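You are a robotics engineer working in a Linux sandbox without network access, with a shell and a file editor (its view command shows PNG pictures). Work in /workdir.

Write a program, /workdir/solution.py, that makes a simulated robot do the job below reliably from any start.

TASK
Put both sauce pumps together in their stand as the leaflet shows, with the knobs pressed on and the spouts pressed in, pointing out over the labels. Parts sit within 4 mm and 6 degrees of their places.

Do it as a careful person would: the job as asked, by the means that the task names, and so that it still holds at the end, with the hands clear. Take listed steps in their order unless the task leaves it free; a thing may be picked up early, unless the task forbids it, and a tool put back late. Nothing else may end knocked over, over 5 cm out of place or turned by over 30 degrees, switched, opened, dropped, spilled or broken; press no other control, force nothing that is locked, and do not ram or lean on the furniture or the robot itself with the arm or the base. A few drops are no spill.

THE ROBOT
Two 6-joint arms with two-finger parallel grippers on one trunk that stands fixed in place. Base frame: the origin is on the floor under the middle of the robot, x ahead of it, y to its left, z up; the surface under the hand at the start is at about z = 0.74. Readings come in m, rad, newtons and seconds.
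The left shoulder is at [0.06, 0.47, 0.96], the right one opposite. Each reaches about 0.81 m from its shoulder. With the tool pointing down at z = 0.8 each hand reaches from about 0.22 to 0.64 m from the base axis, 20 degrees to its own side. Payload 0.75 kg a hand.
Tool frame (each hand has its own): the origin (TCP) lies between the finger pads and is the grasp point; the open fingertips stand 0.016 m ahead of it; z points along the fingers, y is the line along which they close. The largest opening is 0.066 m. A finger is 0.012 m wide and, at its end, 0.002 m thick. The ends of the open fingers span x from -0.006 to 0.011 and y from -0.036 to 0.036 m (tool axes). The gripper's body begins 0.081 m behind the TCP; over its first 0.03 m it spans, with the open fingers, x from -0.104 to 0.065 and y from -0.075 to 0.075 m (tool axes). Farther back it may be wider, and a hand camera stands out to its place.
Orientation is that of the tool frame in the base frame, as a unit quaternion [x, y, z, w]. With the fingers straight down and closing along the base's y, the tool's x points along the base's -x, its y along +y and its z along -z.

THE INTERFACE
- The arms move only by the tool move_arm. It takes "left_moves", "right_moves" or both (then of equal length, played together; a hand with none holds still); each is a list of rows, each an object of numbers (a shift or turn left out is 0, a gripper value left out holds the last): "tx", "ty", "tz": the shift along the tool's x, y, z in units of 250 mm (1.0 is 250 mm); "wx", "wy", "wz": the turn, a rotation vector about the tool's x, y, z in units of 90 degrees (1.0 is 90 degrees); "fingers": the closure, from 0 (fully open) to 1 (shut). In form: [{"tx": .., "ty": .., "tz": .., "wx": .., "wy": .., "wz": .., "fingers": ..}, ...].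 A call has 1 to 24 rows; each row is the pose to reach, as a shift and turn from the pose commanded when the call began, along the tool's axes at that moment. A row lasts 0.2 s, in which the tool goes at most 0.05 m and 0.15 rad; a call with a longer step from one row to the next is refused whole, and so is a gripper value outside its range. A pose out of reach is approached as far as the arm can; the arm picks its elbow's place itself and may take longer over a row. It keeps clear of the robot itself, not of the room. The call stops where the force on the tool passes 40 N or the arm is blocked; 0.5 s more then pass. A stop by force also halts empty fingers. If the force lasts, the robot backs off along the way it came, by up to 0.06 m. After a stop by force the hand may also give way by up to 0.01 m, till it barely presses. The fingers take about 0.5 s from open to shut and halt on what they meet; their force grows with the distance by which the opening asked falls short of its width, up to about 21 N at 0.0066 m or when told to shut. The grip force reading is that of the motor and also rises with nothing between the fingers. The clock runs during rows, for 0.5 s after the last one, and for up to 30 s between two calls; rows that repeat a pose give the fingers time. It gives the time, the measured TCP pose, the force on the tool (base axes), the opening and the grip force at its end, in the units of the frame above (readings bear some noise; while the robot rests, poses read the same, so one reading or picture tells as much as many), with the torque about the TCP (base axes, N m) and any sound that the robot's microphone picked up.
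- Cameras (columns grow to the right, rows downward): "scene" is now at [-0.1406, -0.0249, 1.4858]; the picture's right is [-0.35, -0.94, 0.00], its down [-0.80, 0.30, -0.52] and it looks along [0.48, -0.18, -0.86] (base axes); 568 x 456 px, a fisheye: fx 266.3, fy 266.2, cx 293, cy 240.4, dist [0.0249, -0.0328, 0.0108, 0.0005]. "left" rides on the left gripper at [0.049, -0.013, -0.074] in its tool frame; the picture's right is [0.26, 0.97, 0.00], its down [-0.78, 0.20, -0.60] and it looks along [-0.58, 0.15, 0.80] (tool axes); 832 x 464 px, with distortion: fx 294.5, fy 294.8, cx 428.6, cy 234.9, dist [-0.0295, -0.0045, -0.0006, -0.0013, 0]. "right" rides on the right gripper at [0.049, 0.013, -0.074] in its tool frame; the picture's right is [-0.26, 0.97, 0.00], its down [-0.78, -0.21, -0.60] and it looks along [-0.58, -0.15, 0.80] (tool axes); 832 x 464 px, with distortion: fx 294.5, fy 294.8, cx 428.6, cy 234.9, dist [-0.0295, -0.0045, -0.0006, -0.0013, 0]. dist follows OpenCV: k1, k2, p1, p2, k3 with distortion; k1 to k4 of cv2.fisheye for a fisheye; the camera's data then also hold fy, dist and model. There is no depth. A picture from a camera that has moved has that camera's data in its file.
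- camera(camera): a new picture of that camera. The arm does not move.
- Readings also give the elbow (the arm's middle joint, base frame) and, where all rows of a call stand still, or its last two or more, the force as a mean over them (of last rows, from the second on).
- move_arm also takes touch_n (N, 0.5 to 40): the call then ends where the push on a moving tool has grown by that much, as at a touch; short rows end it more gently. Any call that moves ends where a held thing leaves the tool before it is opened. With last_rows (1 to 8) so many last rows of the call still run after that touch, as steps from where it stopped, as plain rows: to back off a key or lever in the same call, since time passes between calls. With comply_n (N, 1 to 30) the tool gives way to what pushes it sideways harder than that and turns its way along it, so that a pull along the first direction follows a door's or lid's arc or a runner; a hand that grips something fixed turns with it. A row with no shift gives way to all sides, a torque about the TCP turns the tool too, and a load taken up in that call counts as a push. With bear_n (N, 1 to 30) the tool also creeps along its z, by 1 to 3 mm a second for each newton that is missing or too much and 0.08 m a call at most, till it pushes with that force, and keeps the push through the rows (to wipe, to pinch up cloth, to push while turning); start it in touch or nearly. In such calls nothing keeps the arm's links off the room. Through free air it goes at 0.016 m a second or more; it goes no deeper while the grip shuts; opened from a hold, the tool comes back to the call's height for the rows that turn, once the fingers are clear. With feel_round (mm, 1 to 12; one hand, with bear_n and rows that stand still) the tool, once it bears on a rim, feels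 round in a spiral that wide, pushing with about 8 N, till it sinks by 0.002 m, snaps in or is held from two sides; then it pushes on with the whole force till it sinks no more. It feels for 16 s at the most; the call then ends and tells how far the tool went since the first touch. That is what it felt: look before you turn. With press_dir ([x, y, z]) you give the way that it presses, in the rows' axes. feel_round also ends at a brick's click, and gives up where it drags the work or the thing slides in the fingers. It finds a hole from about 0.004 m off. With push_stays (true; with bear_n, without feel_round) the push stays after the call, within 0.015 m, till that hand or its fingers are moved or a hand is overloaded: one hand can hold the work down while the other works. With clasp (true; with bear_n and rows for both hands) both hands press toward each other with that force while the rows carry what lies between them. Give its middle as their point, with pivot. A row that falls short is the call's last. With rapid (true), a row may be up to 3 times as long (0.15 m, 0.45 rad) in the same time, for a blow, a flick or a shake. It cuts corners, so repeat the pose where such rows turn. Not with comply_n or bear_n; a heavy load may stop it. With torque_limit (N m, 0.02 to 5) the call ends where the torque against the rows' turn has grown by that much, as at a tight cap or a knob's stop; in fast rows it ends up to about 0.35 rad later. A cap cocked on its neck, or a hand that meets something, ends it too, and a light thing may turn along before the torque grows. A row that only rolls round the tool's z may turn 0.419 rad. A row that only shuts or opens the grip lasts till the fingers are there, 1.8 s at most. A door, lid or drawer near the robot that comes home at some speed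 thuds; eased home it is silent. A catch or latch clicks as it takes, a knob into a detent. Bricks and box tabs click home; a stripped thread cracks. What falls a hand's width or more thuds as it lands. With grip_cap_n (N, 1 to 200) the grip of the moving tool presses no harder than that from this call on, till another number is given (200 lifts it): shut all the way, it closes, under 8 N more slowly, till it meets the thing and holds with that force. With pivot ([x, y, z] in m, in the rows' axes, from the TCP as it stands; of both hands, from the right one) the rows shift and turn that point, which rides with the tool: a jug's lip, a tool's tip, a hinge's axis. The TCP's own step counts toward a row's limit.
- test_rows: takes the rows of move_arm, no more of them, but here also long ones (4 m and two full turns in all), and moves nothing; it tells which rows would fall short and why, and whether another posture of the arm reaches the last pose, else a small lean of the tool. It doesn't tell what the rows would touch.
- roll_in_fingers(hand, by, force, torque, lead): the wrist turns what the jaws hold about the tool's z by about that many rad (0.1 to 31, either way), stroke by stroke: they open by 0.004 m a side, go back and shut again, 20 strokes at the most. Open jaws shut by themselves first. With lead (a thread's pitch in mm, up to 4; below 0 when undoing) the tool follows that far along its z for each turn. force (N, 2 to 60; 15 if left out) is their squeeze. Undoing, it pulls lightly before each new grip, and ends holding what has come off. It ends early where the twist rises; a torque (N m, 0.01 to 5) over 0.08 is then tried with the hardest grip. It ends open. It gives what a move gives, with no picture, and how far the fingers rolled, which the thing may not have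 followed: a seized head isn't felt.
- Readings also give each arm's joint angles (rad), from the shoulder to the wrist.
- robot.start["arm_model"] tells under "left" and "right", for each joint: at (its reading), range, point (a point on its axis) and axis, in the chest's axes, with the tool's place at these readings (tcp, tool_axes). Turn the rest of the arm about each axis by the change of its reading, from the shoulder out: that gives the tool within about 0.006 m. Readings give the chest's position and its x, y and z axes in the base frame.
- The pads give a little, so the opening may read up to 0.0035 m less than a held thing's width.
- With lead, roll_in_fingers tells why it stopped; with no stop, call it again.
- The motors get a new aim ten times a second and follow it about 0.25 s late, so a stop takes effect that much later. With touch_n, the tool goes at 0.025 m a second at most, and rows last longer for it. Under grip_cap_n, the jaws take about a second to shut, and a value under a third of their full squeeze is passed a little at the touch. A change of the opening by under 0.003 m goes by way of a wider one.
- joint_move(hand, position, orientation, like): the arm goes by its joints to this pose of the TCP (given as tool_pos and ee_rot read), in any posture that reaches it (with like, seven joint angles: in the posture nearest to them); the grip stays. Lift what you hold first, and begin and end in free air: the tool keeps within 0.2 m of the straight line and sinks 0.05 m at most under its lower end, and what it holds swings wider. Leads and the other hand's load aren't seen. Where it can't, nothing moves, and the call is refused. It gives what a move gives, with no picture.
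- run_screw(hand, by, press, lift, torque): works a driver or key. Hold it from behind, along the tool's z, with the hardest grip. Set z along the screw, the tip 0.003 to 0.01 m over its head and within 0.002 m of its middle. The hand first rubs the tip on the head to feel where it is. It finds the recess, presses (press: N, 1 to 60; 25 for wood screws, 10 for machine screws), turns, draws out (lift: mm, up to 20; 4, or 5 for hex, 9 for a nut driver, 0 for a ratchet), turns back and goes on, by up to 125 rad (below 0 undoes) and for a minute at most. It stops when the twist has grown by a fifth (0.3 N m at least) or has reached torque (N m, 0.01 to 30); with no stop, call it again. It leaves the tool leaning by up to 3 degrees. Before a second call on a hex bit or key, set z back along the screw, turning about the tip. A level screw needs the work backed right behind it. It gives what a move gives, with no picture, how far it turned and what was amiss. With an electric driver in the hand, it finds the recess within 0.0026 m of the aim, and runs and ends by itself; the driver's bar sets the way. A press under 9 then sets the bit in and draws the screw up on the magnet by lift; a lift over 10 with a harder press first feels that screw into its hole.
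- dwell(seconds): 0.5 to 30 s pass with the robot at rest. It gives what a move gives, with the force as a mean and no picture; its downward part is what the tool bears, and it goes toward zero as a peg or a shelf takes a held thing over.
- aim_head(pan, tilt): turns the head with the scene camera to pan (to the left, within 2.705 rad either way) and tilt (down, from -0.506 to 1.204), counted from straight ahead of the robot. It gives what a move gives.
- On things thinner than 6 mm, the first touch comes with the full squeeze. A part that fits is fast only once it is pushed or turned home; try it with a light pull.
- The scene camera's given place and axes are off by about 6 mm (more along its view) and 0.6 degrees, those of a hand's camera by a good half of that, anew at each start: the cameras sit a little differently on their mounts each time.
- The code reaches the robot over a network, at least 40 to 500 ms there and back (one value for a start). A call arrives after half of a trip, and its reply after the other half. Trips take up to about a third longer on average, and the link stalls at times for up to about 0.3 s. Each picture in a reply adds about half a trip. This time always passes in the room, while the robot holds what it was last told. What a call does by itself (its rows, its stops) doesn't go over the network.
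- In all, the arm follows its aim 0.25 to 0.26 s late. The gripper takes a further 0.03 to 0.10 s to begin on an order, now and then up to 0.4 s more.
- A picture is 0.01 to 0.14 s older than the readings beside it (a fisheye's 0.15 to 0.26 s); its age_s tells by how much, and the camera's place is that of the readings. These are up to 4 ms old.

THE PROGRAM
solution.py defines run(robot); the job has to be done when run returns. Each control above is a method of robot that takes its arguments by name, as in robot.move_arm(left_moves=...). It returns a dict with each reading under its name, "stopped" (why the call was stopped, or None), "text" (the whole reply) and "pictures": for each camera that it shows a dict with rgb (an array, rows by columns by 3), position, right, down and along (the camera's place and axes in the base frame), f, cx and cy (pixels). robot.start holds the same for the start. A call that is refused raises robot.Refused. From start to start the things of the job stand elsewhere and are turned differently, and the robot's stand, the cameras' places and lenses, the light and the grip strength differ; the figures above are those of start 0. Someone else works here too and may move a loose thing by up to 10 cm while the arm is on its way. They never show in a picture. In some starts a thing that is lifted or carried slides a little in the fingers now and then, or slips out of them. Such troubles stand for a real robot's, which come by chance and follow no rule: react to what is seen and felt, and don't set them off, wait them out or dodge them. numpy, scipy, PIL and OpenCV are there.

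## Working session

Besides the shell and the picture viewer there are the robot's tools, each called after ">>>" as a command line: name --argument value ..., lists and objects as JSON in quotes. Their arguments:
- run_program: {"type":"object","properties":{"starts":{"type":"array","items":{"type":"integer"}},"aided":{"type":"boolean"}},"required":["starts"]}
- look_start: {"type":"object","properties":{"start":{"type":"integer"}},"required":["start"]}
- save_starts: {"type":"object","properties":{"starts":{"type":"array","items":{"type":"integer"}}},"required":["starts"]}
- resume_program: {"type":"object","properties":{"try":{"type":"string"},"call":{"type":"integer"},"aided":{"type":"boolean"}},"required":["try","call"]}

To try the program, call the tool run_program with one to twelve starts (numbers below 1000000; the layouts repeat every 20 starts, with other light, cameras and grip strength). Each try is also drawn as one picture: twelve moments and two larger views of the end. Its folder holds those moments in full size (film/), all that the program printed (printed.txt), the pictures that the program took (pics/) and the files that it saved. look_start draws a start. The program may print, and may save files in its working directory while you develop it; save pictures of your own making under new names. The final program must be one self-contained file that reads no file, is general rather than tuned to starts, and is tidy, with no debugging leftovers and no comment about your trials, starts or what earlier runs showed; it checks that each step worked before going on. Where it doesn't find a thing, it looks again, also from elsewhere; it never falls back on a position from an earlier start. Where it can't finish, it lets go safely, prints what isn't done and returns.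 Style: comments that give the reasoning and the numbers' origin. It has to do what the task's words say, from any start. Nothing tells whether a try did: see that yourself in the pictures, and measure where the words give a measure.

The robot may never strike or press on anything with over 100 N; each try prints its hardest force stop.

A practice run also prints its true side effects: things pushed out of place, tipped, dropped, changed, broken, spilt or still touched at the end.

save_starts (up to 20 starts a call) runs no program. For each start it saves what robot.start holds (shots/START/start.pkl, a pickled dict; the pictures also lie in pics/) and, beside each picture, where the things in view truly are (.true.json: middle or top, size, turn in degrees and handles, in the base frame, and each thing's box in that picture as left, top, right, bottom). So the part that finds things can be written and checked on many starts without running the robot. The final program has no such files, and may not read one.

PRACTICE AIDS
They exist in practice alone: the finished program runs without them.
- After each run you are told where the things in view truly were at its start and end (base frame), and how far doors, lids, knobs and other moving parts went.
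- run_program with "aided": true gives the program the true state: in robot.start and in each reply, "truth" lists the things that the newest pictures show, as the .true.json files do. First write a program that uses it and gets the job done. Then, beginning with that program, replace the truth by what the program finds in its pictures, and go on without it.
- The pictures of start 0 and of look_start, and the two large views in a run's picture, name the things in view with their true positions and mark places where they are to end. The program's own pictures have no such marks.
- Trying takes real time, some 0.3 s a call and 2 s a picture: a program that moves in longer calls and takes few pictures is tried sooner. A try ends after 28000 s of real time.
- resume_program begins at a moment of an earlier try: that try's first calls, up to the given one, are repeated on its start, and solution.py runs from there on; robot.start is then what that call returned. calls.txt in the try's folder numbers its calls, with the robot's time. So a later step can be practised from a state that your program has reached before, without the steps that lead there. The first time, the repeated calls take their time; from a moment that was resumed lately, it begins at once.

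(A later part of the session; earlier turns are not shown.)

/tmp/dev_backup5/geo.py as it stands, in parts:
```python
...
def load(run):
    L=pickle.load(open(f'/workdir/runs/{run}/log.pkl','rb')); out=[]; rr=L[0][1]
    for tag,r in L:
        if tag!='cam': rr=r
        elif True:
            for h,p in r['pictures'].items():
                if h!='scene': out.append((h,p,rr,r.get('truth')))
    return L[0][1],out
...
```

```bash
cd /workdir; cat dev/d_vis.py
```

```text
# ---------------------------------------------------------------------------
# Vision: the edges that the shapes would show are matched to those of the
# pictures, and the poses of cameras and things are fitted to the matches.
# ---------------------------------------------------------------------------

class Thing:
    """Something with a pose T; with a parent, `local` is its pose in the parent's frame."""

    def __init__(self, name, mesh=None, local=None, parent=None):
        self.name, self.mesh, self.parent, self.lost = name, mesh, parent, False
        self.local = np.eye(4) if local is None else local

    @property
    def T(self):
        return self.local if self.parent is None else self.parent.T @ self.local

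    @T.setter
    def T(self, T):
        self.local = T if self.parent is None else inv(self.parent.T) @ T

    @property
    def at(self):
        return self.T[:3, 3]

    @property
    def root(self):
        return self if self.parent is None else self.parent.root

    def rest_on(self, parent):
        T = self.T
        self.parent = parent
        self.T = T

    def rides_on(self, other):
        return self is other or (self.parent is not None and self.parent.rides_on(other))


class View:
    """A picture, with the thing that stands for its camera."""

    def __init__(self, picture, camera):
        self.camera, self.hand = camera, []
        self.focus = np.array([picture["f"], picture.get("fy", picture["f"])])
        self.centre = np.array([picture["cx"], picture["cy"]])
        self.dist = np.array(picture["dist"], float)
        self.fisheye = picture["model"] == "fisheye"
        self.rgb = picture["rgb"]
        self.size = np.array(self.rgb.shape[1::-1])
        image = cv2.GaussianBlur(self.rgb.astype(np.float32), (0, 0), 0.7)
        # Most of the room is grey, so the median colour tells the camera's cast.
        cast = np.median(image[::4, ::4] / (image[::4, ::4].mean(2, keepdims=True) + 1), axis=(0, 1))
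        image /= np.clip(cast / cast.mean(), 0.9, 1.1)
        self.image = image
        r, g, b = image.transpose(2, 0, 1)
        level = image.max(2) + 15
        # How blue, red, yellow and black each pixel is: about 1 on such things and 0 on grey.
        tints = [(b - r) / level / 0.5, (r - np.maximum(g, b)) / level / 0.55 - 2 * np.maximum(g - b, 0) / level,
                 (np.minimum(g, r) - b) / level / 0.5, 2 - 2 * level / np.percentile(level[::4, ::4], 70)]
        self.tints = np.clip(np.dstack(tints), 0, 1)

    def pixels(self, p):
        """Pixels of points given in the camera's frame."""
        xy = p[..., :2] / np.maximum(p[..., 2:], 1e-4)
        r2 = (xy ** 2).sum(-1, keepdims=True)
        k = self.dist
        if self.fisheye:
            r = np.sqrt(r2) + 1e-9
            t = np.arctan(r)
            xy = xy * t * (1 + t ** 2 * (k[0] + t ** 2 * (k[1] + t ** 2 * (k[2] + t ** 2 * k[3])))) / r
        else:
            r2 = np.minimum(r2, 4.0)  # the polynomial folds back far outside the picture
            mixed = 2 * (xy * k[[3, 2]]).sum(-1, keepdims=True)
            xy = xy * (1 + r2 * (k[0] + r2 * (k[1] + r2 * k[4])) + mixed) + r2 * k[[3, 2]]
        return xy * self.focus + self.centre

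    def project(self, points):
        return self.pixels(apply(inv(self.camera.T), points))

    def inside(self, uv, margin=3):
        return ((uv > margin) & (uv < self.size - 1 - margin)).all(-1)


def sample(image, uv):
    uv = uv.astype(np.float32)
    return cv2.remap(image, uv[..., 0], uv[..., 1], cv2.INTER_LINEAR, borderMode=cv2.BORDER_REPLICATE)


def cast(view, things, rays):
    """Distance, colour, normal and thing number of what unit rays from the camera meet first."""
    depth, colour = np.full(len(rays), 9.0), np.full(len(rays), GREY)
    normal, owner = np.zeros((len(rays), 3)), np.full(len(rays), -1)
    for number, thing in enumerate(things):
        mesh, T = thing.mesh, inv(thing.T) @ view.camera.T
        eye, d = T[:3, 3], rays @ T[:3, :3].T
        to_middle = mesh.middle - eye
        along = np.maximum(d @ to_middle, 0)
        near = np.flatnonzero(to_middle @ to_middle - along ** 2 < mesh.radius ** 2)
        offset = ((mesh.quads[:, 0] - eye) * mesh.normals).sum(1)
        front = np.flatnonzero(offset < -1e-9)
        if not len(near) or not len(front):
            continue
        q = mesh.quads[front] - eye
        fences = np.cross(q, np.roll(q, -1, axis=1)).astype(np.float32)
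        within = np.ones((len(near), len(front)), bool)
        for k in range(4):
            within &= d[near].astype(np.float32) @ fences[:, k].T <= 1e-11
        ray, face = np.nonzero(within)
        ray, face = near[ray], front[face]
        reach = offset[face] / np.minimum((d[ray] * mesh.normals[face]).sum(1), -1e-9)
        order = np.argsort(-reach)
        order = order[reach[order] < depth[ray[order]]]
        ray, face = ray[order], face[order]
        depth[ray], colour[ray], owner[ray] = reach[order], mesh.colours[face], number
        normal[ray] = mesh.normals[face] @ T[:3, :3]
    return depth, colour, normal, owner


class Edges:
    """Points on the edges that a thing would show in a view, and the colours on either side."""

    def __init__(self, view, thing, things, spacing=3.0, most=500):
        self.view, self.thing = view, thing
        mesh, T = thing.mesh, inv(view.camera.T) @ thing.T
        facing = (mesh.sides * (inv(T)[:3, 3] - mesh.ends[:, :1])).sum(2) > 0
        outline = facing[:, 0] != facing[:, 1]
        shown = np.flatnonzero(outline | (mesh.crease & facing.all(1)))
        ends = apply(T, mesh.ends[shown])
        length = np.linalg.norm(unit(ends[:, 0]) - unit(ends[:, 1]), axis=1) * view.focus[0]
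        total = np.cumsum(length)
        marks = np.arange(0.0, total[-1], max(spacing, total[-1] / most / 2))
        k = np.searchsorted(total, marks)
        share = (1 - (total[k] - marks) / length[k])[:, None]
        p = ends[k, 0] * (1 - share) + ends[k, 1] * share
        keep = (p[:, 2] > 0.4 * np.linalg.norm(p, axis=1)) & view.inside(view.pixels(p))
        p, k, share = p[keep], k[keep], share[keep]
        ray = unit(p)
        across = unit(np.cross(ray, ends[k, 1] - ends[k, 0])) / view.focus[0]
        offsets = (0, -0.4, 0.4, -2.0, 2.0)
        hits = cast(view, things, unit(np.concatenate([ray + o * across for o in offsets])))
        depth, colour, normal, owner = (h.reshape(len(offsets), len(p), *h.shape[1:]) for h in hits)
        distance = np.linalg.norm(p, axis=1)
        # An edge counts if nothing hides it, no finger is beside it, and its two sides differ.
        differ = ((colour[3] != colour[4]) | ((normal[1] * normal[2]).sum(1) < 0.9)
                  | (np.abs(depth[1] - depth[2]) > 4 * MM))
        keep = ((depth[0] > distance - 0.8 * MM) & differ & (colour[1] == colour[3]) & (colour[2] == colour[4])
                & (owner[1:3] == things.index(thing)).any(0))
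        if mesh.colours[0] != BLACK:
            keep &= (colour != BLACK).all(0)
        self.edge, self.share = shown[k[keep]], share[keep]
        self.points = apply(inv(T), p[keep])
        self.uv = view.pixels(p[keep])
        self.normal = unit(view.pixels(ray[keep] + across[keep]) - self.uv)
        self.colours = colour[3:, keep]
        # Expected change of the tints across the edge.
        self.change = np.eye(7)[self.colours[1]][:, 1:5] - np.eye(7)[self.colours[0]][:, 1:5]
        self.weight = np.where(self.colours[0] != self.colours[1], 1.0, 0.35)

    def match(self, reach, count=5):
        """Find the likeliest edges of the picture within `reach` pixels along each normal."""
        steps = np.arange(-reach - 2.5, reach + 3, 0.5)
        uv = self.uv[:, None] + steps[:, None] * self.normal[:, None]
        along = self.normal[:, None, ::-1] * [1.2, -1.2]
        lines = [sample(self.view.image, uv + k * along) for k in (-1, 0, 1)]
        line = sum(lines) / 3
        slope = np.linalg.norm(line[:, 6:-4] - line[:, 4:-6], axis=2)
        slant = np.linalg.norm(lines[2] - lines[0], axis=2)[:, 5:-5] / 2.4
        contrast = np.maximum(slope - 1.5 * slant - 1.0, 0) / (line[:, 5:-5].max(2) + 30)
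        tints = sample(self.view.tints, uv)
        change = tints[:, 10:] - tints[:, :-10]
        tinted = self.change.any(1)[:, None]
        agreed = (change * self.change[:, None]).sum(2) / np.maximum(np.abs(self.change).sum(1), 1)[:, None]
        plain = np.clip(1.2 - 1.5 * np.abs(change[..., :3]).max(2), 0.1, 1)
        # Steel mirrors the blue of the tray that it stands on.
        mirrored = (np.sort(self.colours, axis=0).T == [BLUE, STEEL]).all(1)[:, None]
        fitting = np.where(tinted, np.clip(agreed * 2.2, 0.6 * mirrored, 1), plain)
        score = (contrast / (contrast + 0.04) * fitting * self.view.inside(uv[:, 5:-5], 1))[:, 1:-1]
        before, peak, after = slope[:, :-2], slope[:, 1:-1], slope[:, 2:]
        score *= (peak > before) & (peak >= after)
        offset = steps[6:-6] + 0.25 * (after - before) / np.maximum(2 * peak - before - after, 1e-6)
        best = np.argsort(-score, axis=1)[:, :count]
        self.offsets, self.scores = np.take_along_axis(offset, best, 1), np.take_along_axis(score, best, 1)

    def moved(self, points=None):
        """How far the points now lie along their normals from where they were sampled."""
        points = apply(self.thing.T, self.points) if points is None else points
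        return ((self.view.project(points) - self.uv) * self.normal).sum(-1)

    def pull(self, blur):
        """Offset to the matched edge and its weight, shared softly among the candidates."""
        gaps = self.offsets - self.moved()[:, None]
        shares = self.scores * np.exp(-0.5 * (gaps / blur) ** 2)
        total = shares.sum(1)
        return (shares * gaps).sum(1) / (total + 1e-9), self.weight * total / (total + 0.25)

    def slopes(self):
        """Points in the base frame, and how their offsets change as they shift."""
        points = apply(self.thing.T, self.points)
        now = self.moved(points)
        return points, np.stack([self.moved(points + 1e-5 * e) - now for e in np.eye(3)], 1) / 1e-5

    def support(self):
        """Weight of the points that lie on an edge of the picture, and of all points."""
        gaps = self.offsets - self.moved()[:, None]
        found = (np.minimum(self.scores / 0.35, 1) * np.exp(-0.5 * (gaps / 0.9) ** 4)).max(1)
        return np.array([found @ self.weight, self.weight.sum()])


def find_edges(views, targets, things, reach, **options):
    found = [Edges(view, thing, things + view.hand, **options) for view in views for thing in targets]
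    found = [edges for edges in found if len(edges.points)]
    for edges in found:
        edges.match(reach)
    return found


def fit(views, targets, things, free, reaches=(8, 3), expected=None):
    """Fit the poses in `free` (thing: spread) so that the targets' edges meet the pictures'.

    Each pose is held toward its expected one (by default the one it has) by its spread, which
    counts along the axes of what the thing rests on. Returns the matches."""
    expected = {thing: thing.local for thing in free} | (expected or {})
    frames = [np.eye(3) if thing.parent is None else thing.parent.T[:3, :3] for thing in free]
    stiffness = block_diag(*[axes / part ** 2 @ axes.T
                             for axes, both in zip(frames, free.values()) for part in (both[:3], both[3:])])
    for reach in reaches:
        found = find_edges(views, targets, things, reach, spacing=3.0 if reach < 5 else 5.0)
        for blur in np.geomspace(reach * 0.6, max(0.7, reach * 0.18), 7):
            H = stiffness.copy()
            g = stiffness @ np.concatenate([
                twist_between(t.T, expected[t] if t.parent is None else t.parent.T @ expected[t]) for t in free])
            for edges in found:
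                gap, weight = edges.pull(blur)
                points, slopes = edges.slopes()
                J = np.concatenate([(edges.thing.rides_on(t) - edges.view.camera.rides_on(t))
                                    * np.c_[slopes, np.cross(points - t.at, slopes)] for t in free], axis=1)
                # Neighbouring points err together, so each counts as less sure than its blur.
                weighted = J.T * weight / (2 * blur) ** 2
                H += weighted @ J
                g += weighted @ gap
            step = np.linalg.solve(H, g).reshape(-1, 6)
            for thing, twist in sorted(zip(free, step), key=lambda pair: -sum(map(pair[0].rides_on, free))):
                thing.T = nudged(thing.T, twist)
    DOUBT.update(zip(free, np.sqrt(np.diag(np.linalg.inv(H))).reshape(-1, 6)))  # dev
    return found


def support(found, *things):
    """Share of the things' expected edges that the pictures show, and their weight."""
    seen, total = sum((e.support() for e in found if not things or e.thing in things), np.zeros(2))
    return seen / max(total, 1e-9), total


def search(view, targets, things, mover, poses, width=3.0):
    """Scores of many poses of `mover` (a thing or the camera), which must differ little in turn.

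    Edges between colours score by the change of tint across them, others by their contrast."""
    found = [Edges(view, thing, things, spacing=4.0, most=100) for thing in targets]
    points = np.concatenate([apply(e.thing.T, e.points) for e in found])
    if len(points) < 8:
        return np.zeros(len(poses))
    normal, change, weight = (np.concatenate([getattr(e, name) for e in found]) for name in ("normal", "change", "weight"))
    change = change / np.maximum(np.abs(change).sum(1, keepdims=True), 1)
    tinted = change.any(1)
    tints = cv2.GaussianBlur(view.tints, (0, 0), width / 2)
    shades = cv2.GaussianBlur(np.log(view.image.mean(2) + 25), (0, 0), width / 3)
    moves = np.asarray(poses) @ inv(mover.T)
    if view.camera.rides_on(mover):
        moves = np.linalg.inv(moves)
    scores = []
    for some in np.array_split(inv(view.camera.T) @ moves, len(moves) // 2000 + 1):
        uv = view.pixels(points @ some[:, :3, :3].transpose(0, 2, 1) + some[:, None, :3, 3])
        agreed = ((sample(tints, uv + width * normal) - sample(tints, uv - width * normal)) * change).sum(2)
        across, along = (np.abs(sample(shades, uv + step) - sample(shades, uv - step))
                         for step in (normal * width / 2, normal[:, ::-1] * [width / 2, -width / 2]))
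        contrast = (across - along) / (across + along + 0.1)
        scores.append((np.where(tinted, agreed, contrast) * view.inside(uv, 0)) @ weight / weight.sum())
    return np.concatenate(scores)


def all_shifted(T, shifts):
    poses = np.tile(T, (len(shifts), 1, 1))
    poses[:, :3, 3] += shifts
    return poses


def grid(*ranges):
    """All combinations of values within each (half width, step) of zero."""
    axes = [np.arange(-(half // step), half // step + 1) * step for half, step in ranges]
    return np.stack(np.meshgrid(*axes, indexing="ij"), -1).reshape(-1, len(axes))
```

```bash
cd /workdir; cat dev/a_head.py dev/b_mesh.py; cat /tmp/drop.py; cat /tmp/cov.py; cat dev/dump.py dev/dbg.py dev/hook.py
```

```text
import contextlib
import copy
from collections import namedtuple

import cv2
import numpy as np
from scipy.linalg import block_diag
from scipy.spatial import cKDTree
from scipy.spatial.transform import Rotation

MM = 0.001
DEG = np.pi / 180
UP = np.array([0.0, 0.0, 1.0])


# ---------------------------------------------------------------------------
# Poses: 4 x 4 matrices. A twist is a shift and a rotation vector, both along
# the axes of the outer frame, the turn being about the pose's own origin.
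# ---------------------------------------------------------------------------

def turn(vector):
    return cv2.Rodrigues(np.asarray(vector, float))[0]


def pose(position=(0, 0, 0), axes=None, yaw=0.0):
    T = np.eye(4)
    T[:3, :3] = turn(UP * yaw) if axes is None else axes
    T[:3, 3] = position
    return T


def inv(T):
    return pose(-T[:3, :3].T @ T[:3, 3], T[:3, :3].T)


def apply(T, points):
    return np.asarray(points) @ T[:3, :3].T + T[:3, 3]


def nudged(T, twist):
    return pose(T[:3, 3] + twist[:3], turn(twist[3:]) @ T[:3, :3])


def shifted(T, shift):
    return pose(T[:3, 3] + shift, T[:3, :3])


def twist_between(A, B):
    return np.r_[B[:3, 3] - A[:3, 3], Rotation.from_matrix(B[:3, :3] @ A[:3, :3].T).as_rotvec()]


def spread(xy, z, tilt, yaw):
    """Standard deviations of a pose, from millimetres and degrees."""
    return np.array([xy * MM, xy * MM, z * MM, tilt * DEG, tilt * DEG, yaw * DEG])


def yaw_of(T):
    return np.arctan2(T[1, 0], T[0, 0])


def tilt_of(T):
    return np.arccos(np.clip(T[2, 2], -1, 1))


def wrap(angle):
    return (angle + np.pi) % (2 * np.pi) - np.pi


def unit(v):
    return v / np.maximum(np.linalg.norm(v, axis=-1, keepdims=True), 1e-15)


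def norm(v):
    return float(np.linalg.norm(v))

# ---------------------------------------------------------------------------
# Shapes. Every thing is a set of skins, each stretched over a stack of rings.
# ---------------------------------------------------------------------------

GREY, BLUE, RED, YELLOW, BLACK, STEEL, WHITE = range(7)


class Mesh:
    """Four-sided faces and the edges between them, from (colour, rings in mm) pairs.

    Rings run anticlockwise and are stacked up the outside and down the inside."""

    def __init__(self, *skins, crease=32 * DEG, grain=2.5 * MM):
        quads, normals, colours, ends, sides = [], [], [], [], []
        for colour, rings in skins:
            a = np.asarray(rings, float) * MM
            b = np.roll(a, -1, axis=1)
            q = np.stack([a[:-1], b[:-1], b[1:], a[1:]], axis=2)
            n = unit(np.cross(q[:, :, 2] - q[:, :, 0], q[:, :, 3] - q[:, :, 1]))
            quads.append(q.reshape(-1, 4, 3))
            normals.append(n.reshape(-1, 3))
            colours.append(np.full(n.shape[0] * n.shape[1], colour))
            ends += [np.stack([a[:-1], a[1:]], 2), np.stack([a[1:-1], b[1:-1]], 2)]
            sides += [np.stack([n, np.roll(n, 1, axis=1)], 2), np.stack([n[:-1], n[1:]], 2)]
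        self.quads, self.normals, self.colours = map(np.concatenate, (quads, normals, colours))
        self.ends = np.concatenate([e.reshape(-1, 2, 3) for e in ends])
        self.sides = np.concatenate([s.reshape(-1, 2, 3) for s in sides])
        self.crease = (self.sides[:, 0] * self.sides[:, 1]).sum(1) < np.cos(crease)
        self.corners = self.quads[:, 0]
        self.middle = (self.corners.min(0) + self.corners.max(0)) / 2
        self.radius = np.linalg.norm(self.quads - self.middle, axis=2).max()
        # Points all over the skins, `grain` apart, for keeping clear of things.
        points = []
        for a, b, c, d in self.quads:
            u, v = (np.linspace(0, 1, int(max(norm(p - q), norm(r - s)) / grain) + 2)[:, None]
                    for p, q, r, s in ((a, b, c, d), (a, d, b, c)))
            points.append(((a + u * (b - a))[:, None] * (1 - v) + (d + u * (c - d))[:, None] * v).reshape(-1, 3))
        points = np.concatenate(points)
        self.cloud = points[np.unique(np.round(points / grain * 1.4), axis=0, return_index=True)[1]]


def lathe(profile, x=0.0, n=28):
    """Rings of a round thing from (radius, height) pairs."""
    a = np.arange(n) * 2 * np.pi / n
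    return [np.c_[x + r * np.cos(a), r * np.sin(a), np.full(n, z)] for r, z in profile]


def slab(profile, y=0.0, n=4):
    """Rings of a rounded rectangle from (half length, half width, corner radius, height)."""
    return [[(sx * (hx - r) + r * np.cos(a), y + sy * (hy - r) + r * np.sin(a), z)
             for k, (sx, sy) in enumerate([(1, 1), (-1, 1), (-1, -1), (1, -1)])
             for a in (k + np.linspace(0, 1, n)) * np.pi / 2] for hx, hy, r, z in profile]


def block(*levels):
    """Rings of a closed block from (x0, x1, y0, y1, height) rectangles."""
    rings = [np.array([(x1, y1, z), (x0, y1, z), (x0, y0, z), (x1, y0, z)]) for x0, x1, y0, y1, z in levels]
    return [np.tile(rings[0].mean(0), (4, 1))] + rings + [np.tile(rings[-1].mean(0), (4, 1))]


def pipe(path, radius, square_to, n):
    """Rings of a pipe along a path that never runs in the direction `square_to`."""
    path = np.array(path, float)
    ahead = unit(np.gradient(path, axis=0))
    first = unit(np.cross(square_to, ahead))
    a = np.arange(n)[:, None] * 2 * np.pi / n
    rings = [p + radius * (np.cos(a) * u + np.sin(a) * np.cross(t, u)) for p, t, u in zip(path, ahead, first)]
    return [np.tile(path[0], (n, 1))] + rings + [np.tile(path[-1], (n, 1))]



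_travel = travel
RNG = [None]; DROPPED = set(); PROB = 0.2; PICK = None
def travel(bench, arm, goal):
    part = arm.held
    if RNG[0] is None: RNG[0] = np.random.default_rng(int(bench.robot.start['pictures']['scene']['rgb'].sum()) + 1)
    if part is not None and part.name not in DROPPED:
        DROPPED.add(part.name)
        r, share = RNG[0].random(2)
        if r < PROB and (PICK is None or part.kind in PICK):
            way = Room(bench, arm).route(goal, 15 * MM) or Room(bench, arm).route(goal, 8 * MM)
            if way:
                pts = [arm.tool.T] + way
                lens = np.array([norm((B - A)[:3, 3]) for A, B in zip(pts, pts[1:])]); d = share * lens.sum()
                k = min(int(np.searchsorted(np.cumsum(lens), d)), len(lens) - 1)
                arm.move(*way[:k], arm.between(pts[k], pts[k + 1], (d - lens[:k].sum()) / max(lens[k], 1e-6)))
                note('DROP', part.name, round(share, 2), part.at * 1000)
                arm.held = None; arm.fingers(arm.gap + 0.008); arm.aim([arm.q] * 3)
                arm.held = part; arm.fingers(0)
    _travel(bench, arm, goal)
exec(open('/tmp/dry.py').read().split("if __name__")[0])
exec(open('/workdir/dev/h_work.py').read())
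def note(*a): pass
import collections
kinds=sys.argv[1].split(','); N=int(sys.argv[2]); rng=np.random.default_rng(int(sys.argv[3]) if len(sys.argv)>3 else 0)
BS={}
for kind in kinds:
  res=collections.Counter(); t0=time.time()
  for n in range(N):
    i=int(rng.integers(6)); side=('left','right')[rng.integers(2)]
    if i not in BS: BS[i]=bench(i); BS[i].nest={p:(p.parent,p.local) for p in BS[i].parts.values()}
    b=BS[i]; b.stand.T=work_place(b); part=b.parts[kind,side]; before=True
    for p in b.parts.values():
        if p is part: before=False
        p.parent,p.local=(p.base,p.seat) if before else b.nest[p]
    home=part.at.copy(); part.parent=None
    others=cKDTree(np.concatenate([apply(t.T,t.mesh.cloud) for t in b.fixtures() if t is not part]))
    while True:
        at=home+np.r_[rng.normal(0,.045,2),0]; fl=floor_under(b,at)
        if fl[2]<.742: continue
        att=part.facts.lies[:int(sys.argv[4]) if len(sys.argv)>4 else 9] or part.facts.stands; A=att[rng.integers(len(att))]
        T=resting(part,fl,[turn(UP*rng.uniform(0,6.3))@A],360)[0]
        pts=apply(T,part.mesh.cloud); pts=pts[pts[:,2]>.7475]
        if others.query(pts)[0].min()>.0018: break
    part.local=T; chain=''
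    for k in range(4):
        if plan_fitting(b,part): chain+='F'; break
        p=plan_standing(b,part)
        if p: chain+='S'; part.local=resting(part,floor_under(b,apply(p.goal,part.mesh.middle)),[np.eye(3)],360)[0]; continue
        p=plan_laying(b,part)
        if p: chain+='L'; part.local=shifted(p.goal,-UP*.0035); continue
        chain+='-'; break
    res[chain]+=1
    if chain[-1]!='F': print('  ',kind,i,side,chain,apply(inv(part.tray.T)@T,part.mesh.middle)*1000,'tilt %.0f axis az %.0f'%(tilt_of(T)/DEG,np.arctan2(T[1,2],T[0,2])/DEG),flush=True)
  print(kind,dict(res),'%.0fs each'%((time.time()-t0)/N),flush=True)

def dump_look(bench, views, path, before=None):
    things = bench.things() + [a.camera for a in bench.arms.values()]
    things += [t.parent for t in things if t.parent is not None and t.parent not in things]
    rec = [(t.name, None if t.parent is None else things.index(t.parent), t.local.copy(), (before or {}).get(t)) for t in things]
    vs = [(things.index(v.camera), dict(rgb=v.rgb, f=v.focus[0], fy=v.focus[1], cx=v.centre[0], cy=v.centre[1], dist=v.dist, model='fisheye' if v.fisheye else 'radial')) for v in views if v.camera in things]
    pickle.dump((rec, vs), open(path, 'wb'))

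def overlay(view, found, scale=2, upright=True, crop=None):
    im = cv2.resize(np.ascontiguousarray(view.rgb[..., ::-1]), None, fx=scale, fy=scale, interpolation=cv2.INTER_CUBIC)
    for e in found:
        if e.view is not view: continue
        uv = view.project(apply(e.thing.T, e.points))
        if hasattr(e, 'offsets'):
            gaps = e.offsets - e.moved()[:, None]
            ok = (np.minimum(e.scores / 0.35, 1) * np.exp(-0.5 * (gaps / 0.9) ** 4)).max(1) > 0.5
        else: ok = np.ones(len(uv), bool)
        for p, o in zip(uv, ok):
            c = np.round((p + 0.5) * scale - 0.5).astype(int)
            cv2.circle(im, tuple(map(int, c)), 1, (0, 255, 0) if o else (255, 0, 255), -1)
    if upright and not view.fisheye: im = im[::-1, ::-1].copy()
    if crop is not None:
        x0, y0, x1, y1 = (int(v * scale) for v in crop); im = im[max(y0,0):y1, max(x0,0):x1]
    return im


def montage(ims, cols, name):
    h = max(i.shape[0] for i in ims); w = max(i.shape[1] for i in ims)
    ims = [cv2.copyMakeBorder(i, 0, h - i.shape[0], 0, w - i.shape[1], 0) for i in ims]
    while len(ims) % cols: ims.append(np.zeros_like(ims[0]))
    cv2.imwrite(name, np.vstack([np.hstack(ims[i:i + cols]) for i in range(0, len(ims), cols)]))


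def cam_pose(p):
    U, _, Vt = np.linalg.svd(np.array([p['right'], p['down'], p['along']]).T)
    return pose(p['position'], U @ Vt)

import pickle, time, os, traceback
np.set_printoptions(precision=2, suppress=True, linewidth=220)
LOG = []
DOUBT = {}
CALLS = [0]
TRUTH = []
NOW = [0.0]
T0 = time.time()
class Logged:
    def __init__(s, robot): s._r = robot; s.start = robot.start; s.Refused = robot.Refused
    def __getattr__(s, name):
        if name.startswith('_'): raise AttributeError(name)
        f = getattr(s._r, name)
        def call(**k):
            r = f(**k); CALLS[0] += 1
            NOW[0] = r.get('t', NOW[0])
            LOG.append((CALLS[0], name, k, {a: b for a, b in r.items() if a != 'pictures'}))
            if 'truth' in r: TRUTH[:] = [r['truth']]
            for line in r.get('text', '').splitlines():
                if any(w in line for w in ('sound', 'click', 'thud', 'stopped', 'short', 'left the', 'heard')): note('!!!', line)
            return r
        return call
    def __getstate__(s): return {}
def note(*a):
    with open('notes.txt', 'a') as f: print(f'[{CALLS[0]} t={NOW[0]:.0f} r={time.time()-T0:.0f}]', *a, file=f)
def tw(v): return np.r_[np.asarray(v[:3]) / MM, np.asarray(v[3:]) / DEG]
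def show(tag, views, found):
    for i, v in enumerate(views):
        cv2.imwrite(f'o{CALLS[0]:04d}_{tag}_{i}.jpg'.replace(' ', '_'), overlay(v, found, 1.5), [cv2.IMWRITE_JPEG_QUALITY, 85])
def hooked(f, robot):
    try: f(Logged(robot))
    except Exception: note(traceback.format_exc()); print(traceback.format_exc()[-300:])
    finally: pickle.dump(LOG, open('log.pkl', 'wb'))

def save(bench):
    st = dict(home=bench.home, calls=CALLS[0], start=bench.robot.start, things={t.name: (t.parent and t.parent.name, t.local, {k: v for k, v in vars(t).items() if k in ('done', 'seat', 'doubt', 'lost', 'snapped')}) for t in bench.fixtures()},
              arms={s: {k: v for k, v in vars(a).items() if k in ('offsets', 'rest', 'sightings', 'command', 'adrift', 'opening', 'reply')} | {'cam': a.camera.local} for s, a in bench.arms.items()})
    for a in st['arms'].values(): a['reply'] = {k: v for k, v in a['reply'].items() if k != 'pictures'}
    pickle.dump(st, open(f'state{CALLS[0]:04d}.pkl', 'wb')); note('saved state')
STATE = [None]
def restore(bench):
    st = STATE[0]
    if st is None: return False
    bench.home = st['home']
    names = {t.name: t for t in bench.fixtures()}
    for n, (p, local, more) in st['things'].items():
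        names[n].parent = names.get(p); names[n].local = local; vars(names[n]).update(more)
    for s, d in st['arms'].items():
        a = bench.arms[s]; a.camera.local = d.pop('cam'); vars(a).update(d); a.read(a.reply)
    return True
def hooked(f, robot):
    r = Logged(robot)
    if os.path.exists('/workdir/dev/resume.txt') and (robot.start.get('t', 1) > 0.5):
        STATE[0] = pickle.load(open(open('/workdir/dev/resume.txt').read().strip(), 'rb'))
        r.start = STATE[0]['start']; CALLS[0] = STATE[0]['calls']
    try: f(r)
    except Exception: note(traceback.format_exc()); print(traceback.format_exc()[-300:])
    finally: pickle.dump(LOG, open('log.pkl', 'wb')); note('cpu', round(time.process_time()))

def true_places(bench):
    if not TRUTH: return ''
    st = [t for t in TRUTH[0] if t['name'] == 'pump stand']
    if not st: return TRUTH[0]
    T = inv(pose(np.array(st[0]['centre']) - UP * 0.025, yaw=(st[0]['yaw'] + 90) * DEG))
    return '; '.join(f"{t['name'].replace('pump ', '')} {np.round(apply(T, t['centre']) * 1000).astype(int)} t{t['tilt']} z{round((t['foot_top_z'][0] - .74) * 1000)}-{round((t['foot_top_z'][1] - .74) * 1000)}" for t in TRUTH[0] if 'centre' in t and t is not st[0] and norm(apply(T, t['centre'])[:2]) < 0.11)

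def truth_now(bench):
    note('  truth', true_places(bench))
    if TRUTH: note('  all', '; '.join(f"{t['name'].replace('pump ', '')} {np.round(np.array(t['centre']) * 1000).astype(int)} t{t.get('tilt')}" for t in TRUTH[0] if 'centre' in t and (t.get('tilt') or 0) > 2))
```

```bash
cd /workdir; grep -n "def \|^class " dev/e_arm.py; sed -n '/def check_load/,/^    def [a-z_]*(self.*):$/p' dev/e_arm.py | head -40; cat /tmp/dry.py; cat /tmp/dry2.py; ls /tmp/*.py | tr '\n' ' '
```

```text
9:class Trouble(Exception):
13:class Missing(Trouble):
16:    def __init__(self, thing):
21:def droop(q):
29:def play(q):
34:def tool_axes(azimuth, lean):
39:def camera_pose(picture):
44:class Arm:
47:    def __init__(self, robot, side):
66:    def forward(self, q):
76:    def wrist(self, T):
79:    def inverse(self, T):
90:    def ease(self, T):
95:    def within_reach(self, T):
101:    def modelled(self, q):
105:    def joints_for(self, T, rest):
108:    def read(self, reply):
118:    def learn(self, sightings=None):
136:    def take_in(self, reply):
143:    def set_joints(self, q):
153:    def jump(self, T):
158:    def between(self, A, B, share):
163:    def move(self, *goals, step=0.03):
180:    def lead(self):
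184:    def follow(self, path):
197:    def calls(self, commands):
209:    def aim(self, aims, partner_aims=()):
227:    def check_load(self):
235:    def reach(self, goal, aside, height):
246:    def lower(self, goal, step):
256:    def lift(self, height):
259:    def relax(self):
263:    def lead_for(self, force, way=None):
270:    def ramp(self, goal, lead):
276:    def force(self):
279:    def fingers(self, opening):
283:    def view(self):
286:    def leave_behind(self, view):
    def check_load(self):
        """The fingers shut further if a part has slipped out."""
        part = self.held
        if part is not None and self.gap < 4 * MM:
            self.held = None
            part.rest_on(None)
            raise Missing(part)

    def reach(self, goal, aside, height):
import pickle,time,json,glob,sys
for f in sorted(glob.glob('/workdir/dev/[a-g]_*.py')): exec(open(f).read())
np.set_printoptions(precision=2, suppress=True, linewidth=220)
class R: pass
def bench(i):
    r=R(); r.start=pickle.load(open(f'/workdir/shots/{i}/start.pkl','rb')); b=Bench(r)
    t={x['name']:x for x in json.load(open(f'/workdir/shots/{i}/pics/000_scene.true.json'))['things']}
    for s,n in(('left','red jar'),('right','yellow jar')):
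        J=pose((*t[n]['centre'][:2],0.744),yaw=(t[n]['yaw']+90)*DEG); b.trays[s].T=J@inv(b.parts['jar',s].local)
    b.stand.T=pose((*t['pump stand']['centre'][:2],0.74),yaw=(t['pump stand']['yaw']+90)*DEG)
    return b
def al(T): return 'az %4.0f lean %2.0f'%(np.arctan2(-T[0,1],T[1,1])/DEG,np.arccos(-T[2,2])/DEG)
if __name__=='__main__':
  for i in range(20):
    t0=time.time(); b=bench(i); t1=time.time(); c=plan_pull(b)
    print(i,b.stand.at,round(yaw_of(b.stand.T)/DEG),c and (c[0].side,al(c[1]),c[1][:3,3]*1000),'%.1f %.1f'%(t1-t0,time.time()-t1))
  for i in (0,5):
    b=bench(i); b.stand.T=pose((0.40,-0.04,0.74))
    for k,part in b.parts.items():
        t0=time.time()
        try:
            arm,hold,seat=plan_grasp(b,part)
            P=part.T@hold; L=shifted(part.base.T@seat@hold,UP*(part.facts.release-part.facts.seat[2])); room=Room(b,arm)
            print(part.name.ljust(28),arm.side,al(P),'%.2f %.1f'%(arm.ease(P),1000*room.clearance(P,min(OPEN,part.facts.width+0.014))),'->',al(L),'%.2f %.1f'%(arm.ease(L),1000*room.clearance(L,min(OPEN,part.facts.width+0.008))),'%.1fs'%(time.time()-t0))
        except Trouble as e: print(e); seat=part.seat
        part.parent=part.base; part.local=seat
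exec(open('/tmp/dry.py').read().split("if __name__")[0]); exec(open('/workdir/dev/h_work.py').read())
import os; V=int(os.environ.get('V',0)); W=[0]
def note(*a):
    if a[0] in ('making room','plan','pushed','turn over') or V>1: print(*a)
def save(b): pass
def truth_now(b): pass
def tw(v): return np.r_[np.asarray(v[:3]) / MM, np.asarray(v[3:]) / DEG]
def setT(arm,T):
    Tm=arm.forward(arm.inverse(T))[0]
    r=arm.reply|{arm.side+'_tool_pos':Tm[:3,3],arm.side+'_ee_rot':Rotation.from_matrix(Tm[:3,:3]).as_quat(),arm.side+'_mean force':np.zeros(3)}
    for a in B.arms.values(): a.read(r)
def follow(self,path):
    setT(self,self.forward(path[-1])[0]); self.fingers(self.opening,True)
def fingers(self,o,keep=False):
    self.opening=o; g=o if o>0 else (self.gap if keep else W[0]); r=self.reply|{self.side+'_finger_gap':g}
    for a in B.arms.values(): a.read(r)
def strive(self,goal,lead):
    setT(self,goal); M.append((self.ease(goal),Room(B,self).clearance(shifted(goal,[-.01,0,0]),0)))
M=[]
Arm.aim=lambda s,*a,**k:None; Arm.follow=follow; Arm.fingers=fingers; Bench.look=lambda *a:[]; Bench.hunt=lambda *a:True; Bench.views=[]; Arm.ramp=strive
def press(self): self.arm.snapped=True
Fitting.press=press
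oroute=Room.route
def route(self,goal,m):
    t0=time.time(); r=oroute(self,goal,m)
    if r is None: print('   NO ROUTE',self.arm.side,m); return
    if V: print('   route',self.arm.side,[p[:3,3].round(2).tolist() for p in [self.arm.tool.T]+r],'end clr %.0f'%(1000*self.clearance(goal,self.arm.gap,self.arm.held)),'ease %.2f'%self.arm.ease(goal),al(goal),'%.1fs'%(time.time()-t0))
    return r
Room.route=route
if __name__=='__main__':
  for i in map(int,sys.argv[2:]):
    B=b=bench(i); home=b.stand.T; b.stand.T=work_place(b); print(i,home[:2,3],round(yaw_of(home)/DEG),b.stand.at); t0=time.time()
    for a in b.arms.values(): setT(a,pose((0.36,0.25*a.outward-0.05,0.99),tool_axes(0,0)))
    for part in b.parts.values():
        if sys.argv[1]=='all': W[0]=part.facts.width; print(part.name,end=' '); assemble(b,part)
        else: part.parent=part.base; part.local=part.seat; part.done=True
    W[0]=0; M.clear(); watch_both(b,b.stand.at+UP*.1)
    try: push_stand(b,home)
    except Trouble as e: print(e)
    print(len(M),np.min(M,0)*[1,1000]); check_pumps(b); stand_down(b)
    print('%.0fs'%(time.time()-t0))
/tmp/a.py /tmp/b.py /tmp/bl.py /tmp/bl2.py /tmp/bore.py /tmp/bore2.py /tmp/bore3.py /tmp/c.py /tmp/c2.py /tmp/c3.py /tmp/c4.py /tmp/c5.py /tmp/chain.py /tmp/cov.py /tmp/d3.py /tmp/d4.py /tmp/drop.py /tmp/dry.py /tmp/dry2.py /tmp/dry3.py /tmp/e30.py /tmp/e31.py /tmp/e32.py /tmp/ed.py /tmp/edge.py /tmp/edit19.py /tmp/edit20.py /tmp/ev.py /tmp/evs.py /tmp/g1.py /tmp/g2.py /tmp/l1.py /tmp/l2.py /tmp/l3.py /tmp/l4.py /tmp/l5.py /tmp/lidfit.py /tmp/pl.py /tmp/pm.py /tmp/pp.py /tmp/pp2.py /tmp/q.py /tmp/rp.py /tmp/rp2.py /tmp/rpc.py /tmp/rps.py /tmp/rt.py /tmp/sl.py /tmp/sp.py /tmp/sp2.py /tmp/sp3.py /tmp/sp4.py /tmp/st.py /tmp/sy.py /tmp/t.py /tmp/t_swivel.py /tmp/tr.py /tmp/v1.py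 /tmp/v2.py /tmp/vB.py /tmp/vC.py 
```

```bash
cd /workdir; ls -d runs/* | tail -12 | tr '\n' ' '; d=$(ls -d runs/022* | head -1); ls $d | sed 's/[0-9]\+/N/g' | sort | uniq -c; for d in runs/022*; do echo $d; grep -h "DROP\|TROUBLE" $d/notes.txt | cut -c1-150 | head -6; done
```

```text
runs/021_start31 runs/021_start32 runs/021_start33 runs/021_start34 runs/022_start35 runs/022_start36 runs/022_start37 runs/022_start38 runs/022_start39 runs/022_start40 runs/022_start41 runs/022_start42       1 calls.txt
      1 film
      1 film.png
      1 log.pkl
     20 lookN.pkl
      1 notes.txt
      2 oN_hunt_N.jpg
     29 oN_look_N.jpg
      5 oN_survey_N.jpg
      1 pics
      1 printed.txt
      1 solution.py
      3 stateN.pkl
runs/022_start35
[44 t=93 r=130] TROUBLE 0 the jar of the red pump is not where it was
[121 t=214 r=337] DROP barrel of the red pump 0.14 [672.11 221.55 835.74]
[124 t=217 r=340] TROUBLE 0 the barrel of the red pump is not where it was
[127 t=224 r=347] TROUBLE 1 no hand finds a place to watch from
[130 t=229 r=354] TROUBLE 2 no hand finds a place to watch from
[133 t=234 r=359] TROUBLE 3 no hand finds a place to watch from
runs/022_start36
[353 t=647 r=940] DROP lid of the red pump 0.59 [471.19 181.26 916.6 ]
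[356 t=652 r=944] TROUBLE 0 the lid of the red pump is not where it was
[408 t=739 r=1098] TROUBLE 0 the lid of the yellow pump is not where it was
[517 t=942 r=1444] DROP knob of the red pump 0.77 [417.2  -95.97 914.83]
[520 t=946 r=1447] TROUBLE 0 the knob of the red pump is not where it was
[566 t=1079 r=1640] DROP knob of the yellow pump 0.95 [412.99 -76.83 917.16]
runs/022_start37
[204 t=349 r=581] DROP ball of the yellow pump 0.29 [ 466.47 -258.78  862.06]
[207 t=353 r=585] TROUBLE 0 the ball of the yellow pump is not where it was
[218 t=372 r=617] TROUBLE 1 the ball of the yellow pump is not where it was
[233 t=404 r=657] TROUBLE 2 no hand finds a place to watch from
[248 t=436 r=697] TROUBLE 3 no hand finds a place to watch from
[263 t=469 r=737] TROUBLE 4 no hand finds a place to watch from
runs/022_start38
[14 t=34 r=61] TROUBLE 0 no hand can take hold of the stand
[16 t=41 r=68] TROUBLE 1 no hand can take hold of the stand
[18 t=44 r=72] TROUBLE 2 no hand can take hold of the stand
[20 t=47 r=76] TROUBLE 3 no hand can take hold of the stand
[22 t=50 r=80] TROUBLE 4 no hand can take hold of the stand
[24 t=53 r=83] TROUBLE 5 no hand can take hold of the stand
runs/022_start39
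[106 t=201 r=328] DROP barrel of the red pump 0.09 [678.79 231.07 817.87]
[109 t=205 r=332] TROUBLE 0 the barrel of the red pump is not where it was
[112 t=214 r=342] TROUBLE 1 no hand finds a place to watch from
[115 t=219 r=349] TROUBLE 2 no hand finds a place to watch from
[118 t=224 r=355] TROUBLE 3 no hand finds a place to watch from
[121 t=230 r=362] TROUBLE 4 no hand finds a place to watch from
runs/022_start40
[202 t=382 r=596] DROP ball of the yellow pump 0.21 [ 473.06 -240.2   844.17]
[205 t=386 r=599] TROUBLE 0 the ball of the yellow pump is not where it was
[221 t=414 r=630] TROUBLE 1 the ball of the yellow pump is not where it was
[239 t=453 r=673] TROUBLE 2 no hand finds a place to watch from
[254 t=488 r=715] TROUBLE 3 no hand finds a place to watch from
[269 t=522 r=755] TROUBLE 4 no hand finds a place to watch from
runs/022_start41
[104 t=199 r=322] TROUBLE 0 the barrel of the red pump is not where it was
[119 t=262 r=480] TROUBLE 1 no hand can take the barrel of the red pump
[121 t=295 r=505] TROUBLE 2 no hand can take the barrel of the red pump
[123 t=306 r=519] TROUBLE 3 no hand can take the barrel of the red pump
[125 t=317 r=535] TROUBLE 4 no hand can take the barrel of the red pump
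[127 t=329 r=550] TROUBLE 5 no hand can take the barrel of the red pump
runs/022_start42
[77 t=145 r=209] DROP jar of the yellow pump 0.02 [ 621.8  -400.82  785.24]
[80 t=149 r=213] TROUBLE 0 the jar of the yellow pump is not where it was
[164 t=283 r=451] DROP barrel of the yellow pump 0.52 [ 550.5  -238.93  866.56]
[167 t=287 r=454] TROUBLE 0 the barrel of the yellow pump is not where it was
[385 t=634 r=933] DROP lid of the red pump 0.94 [409.73  10.32 914.5 ]
[388 t=637 r=936] TROUBLE 0 the lid of the red pump is not where it was
```

```bash
cd /workdir; head -30 /tmp/rp.py; sed -n '/    def view(self)/,$p' dev/e_arm.py; sed -n '/    def fingers/,/^$/p;/    def lower/,/^$/p;/    def reach/,/^$/p;/    def lift/,/^$/p' dev/e_arm.py; python - <<'E'
import pickle
L=pickle.load(open('/workdir/runs/022_start35/log.pkl','rb'))
t=[r[3]['truth'] for r in L if 'truth' in r[3]][-1]
print([x for x in t if 'barrel' in x['name']][:2])
E
for s in 35 37 39 40 41; do ls runs/022_start$s/look*.pkl | tail -8 | sed 's/.*look//;s/.pkl//' | tr '\n' ' '; echo; done
```

```text
"""replay of the looks of a run with the present Bench.look: rp.py tag run..."""
import pickle,glob,sys,re,time,os
for f in sorted(glob.glob('/workdir/dev/[a-h]_*.py')): exec(open(f).read())
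np.set_printoptions(precision=1, suppress=True, linewidth=220)
def note(*a):
    if os.environ.get('V'): print(*a)
def show(*a): pass
def dump_look(*a): pass
CALLS=[0]
def tw(v): return np.r_[np.asarray(v[:3]) / MM, np.asarray(v[3:]) / DEG]
if os.environ.get('X'): exec(open(os.environ['X']).read())
class R:
    def camera(s,camera): return {'pictures':{camera:s.pics[camera]}}
def replay(run,last=9999):
    sts=sorted(glob.glob(f'/workdir/runs/{run}/state*.pkl')); k0,k1=eval(os.environ.get('ST','0,16'))
    if len(sts)<=k0: return []
    if len(sts)>k1: last=min(last,int(sts[k1][-8:-4]))
    st=pickle.load(open(sts[k0],'rb')); r=R(); r.start=st['start']
    L=pickle.load(open(f'/workdir/runs/{run}/log.pkl','rb')); b=Bench(r)
    names={t.name:t for t in b.fixtures()}
    for n,(p,local,more) in st['things'].items(): names[n].parent=names.get(p); names[n].local=local; vars(names[n]).update(more)
    for s,d in st['arms'].items():
        a=b.arms[s]; a.camera.local=d.pop('cam'); vars(a).update(d); a.read(a.reply)
    notes=open(f'/workdir/runs/{run}/notes.txt').read(); m=re.search(r'\[(\d+) [^\]]*\] push ',notes); end=min(last,int(m.group(1)) if m else 9999)
    out=[]; fresh=None; truths={}
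    for c,name,k,rep in L:
        if c<=st['calls']: continue
        if c>end: break
        if 'left_tool_pos' in rep:
            truths={}
    def view(self):
        return View(self.robot.camera(camera=self.side)["pictures"][self.side], self.camera)

    def leave_behind(self, view):
        """Give a picture a hand of its own, which stays where it was taken; return that hand."""
        tool = Thing("tool", None, self.tool.T)
        view.camera = Thing("camera", None, self.camera.local, tool)
        view.hand = [Thing("finger", finger.mesh, finger.local, tool) for finger in self.tips + self.stubs]
        return tool


    def reach(self, goal, aside, height):
        """Move down to the goal, and again if the readings show the tool beyond these bounds of it."""
        for _ in range(4):
            self.move(goal, step=0.015)
            off = self.tool.at - goal[:3, 3]
            note('      reach', off * 1000)  # dev
            if norm(off[:2]) < aside and abs(off[2]) < height or off[2] > 7 * MM:
                break
        if norm(off) > 7 * MM:
            raise Trouble(f"something is in the {self.side} hand's way")

    def lower(self, goal, step):
        """Go to the goal, downward step by step; stop where something holds the hand up."""
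        height = self.tool.at[2] - goal[2, 3]
        for rise in np.linspace(height, 0, max(1, int(height / step + 0.75)) + 1)[1:]:
            self.move(shifted(goal, UP * rise), step=0.01)
            note('  down', round(rise * 1000, 1), (self.tool.at - goal[:3, 3]) * 1000, self.force())  # dev
            # The arm gives by about a millimetre for each newton.
            if self.tool.at[2] - goal[2, 3] - rise > 4 * MM and self.force()[2] > 3:
                break

    def lift(self, height):
        self.move(self.within_reach(shifted(self.tool.T, UP * height)))

    def fingers(self, opening):
        self.opening = float(np.clip(opening, 0, OPEN))
        self.aim([self.q] * 2)

[{'name': 'pump barrel', 'centre': [0.675, 0.226, 0.788], 'size': [0.032, 0.03, 0.088], 'yaw': -89.0, 'tilt': 0, 'foot_top_z': [0.744, 0.832]}, {'name': 'pump barrel', 'centre': [0.679, -0.324, 0.788], 'size': [0.032, 0.03, 0.088], 'yaw': -88.0, 'tilt': 0, 'foot_top_z': [0.744, 0.832]}]
0084 0086 0092 0095 0105 0112 0115 0117 
0269 0271 0275 0277 0279 0281 0283 0285 
0070 0072 0078 0081 0090 0097 0100 0102 
0266 0268 0273 0275 0277 0279 0281 0283 
0095 0098 0100 0111 0113 0115 0117 0119 
```

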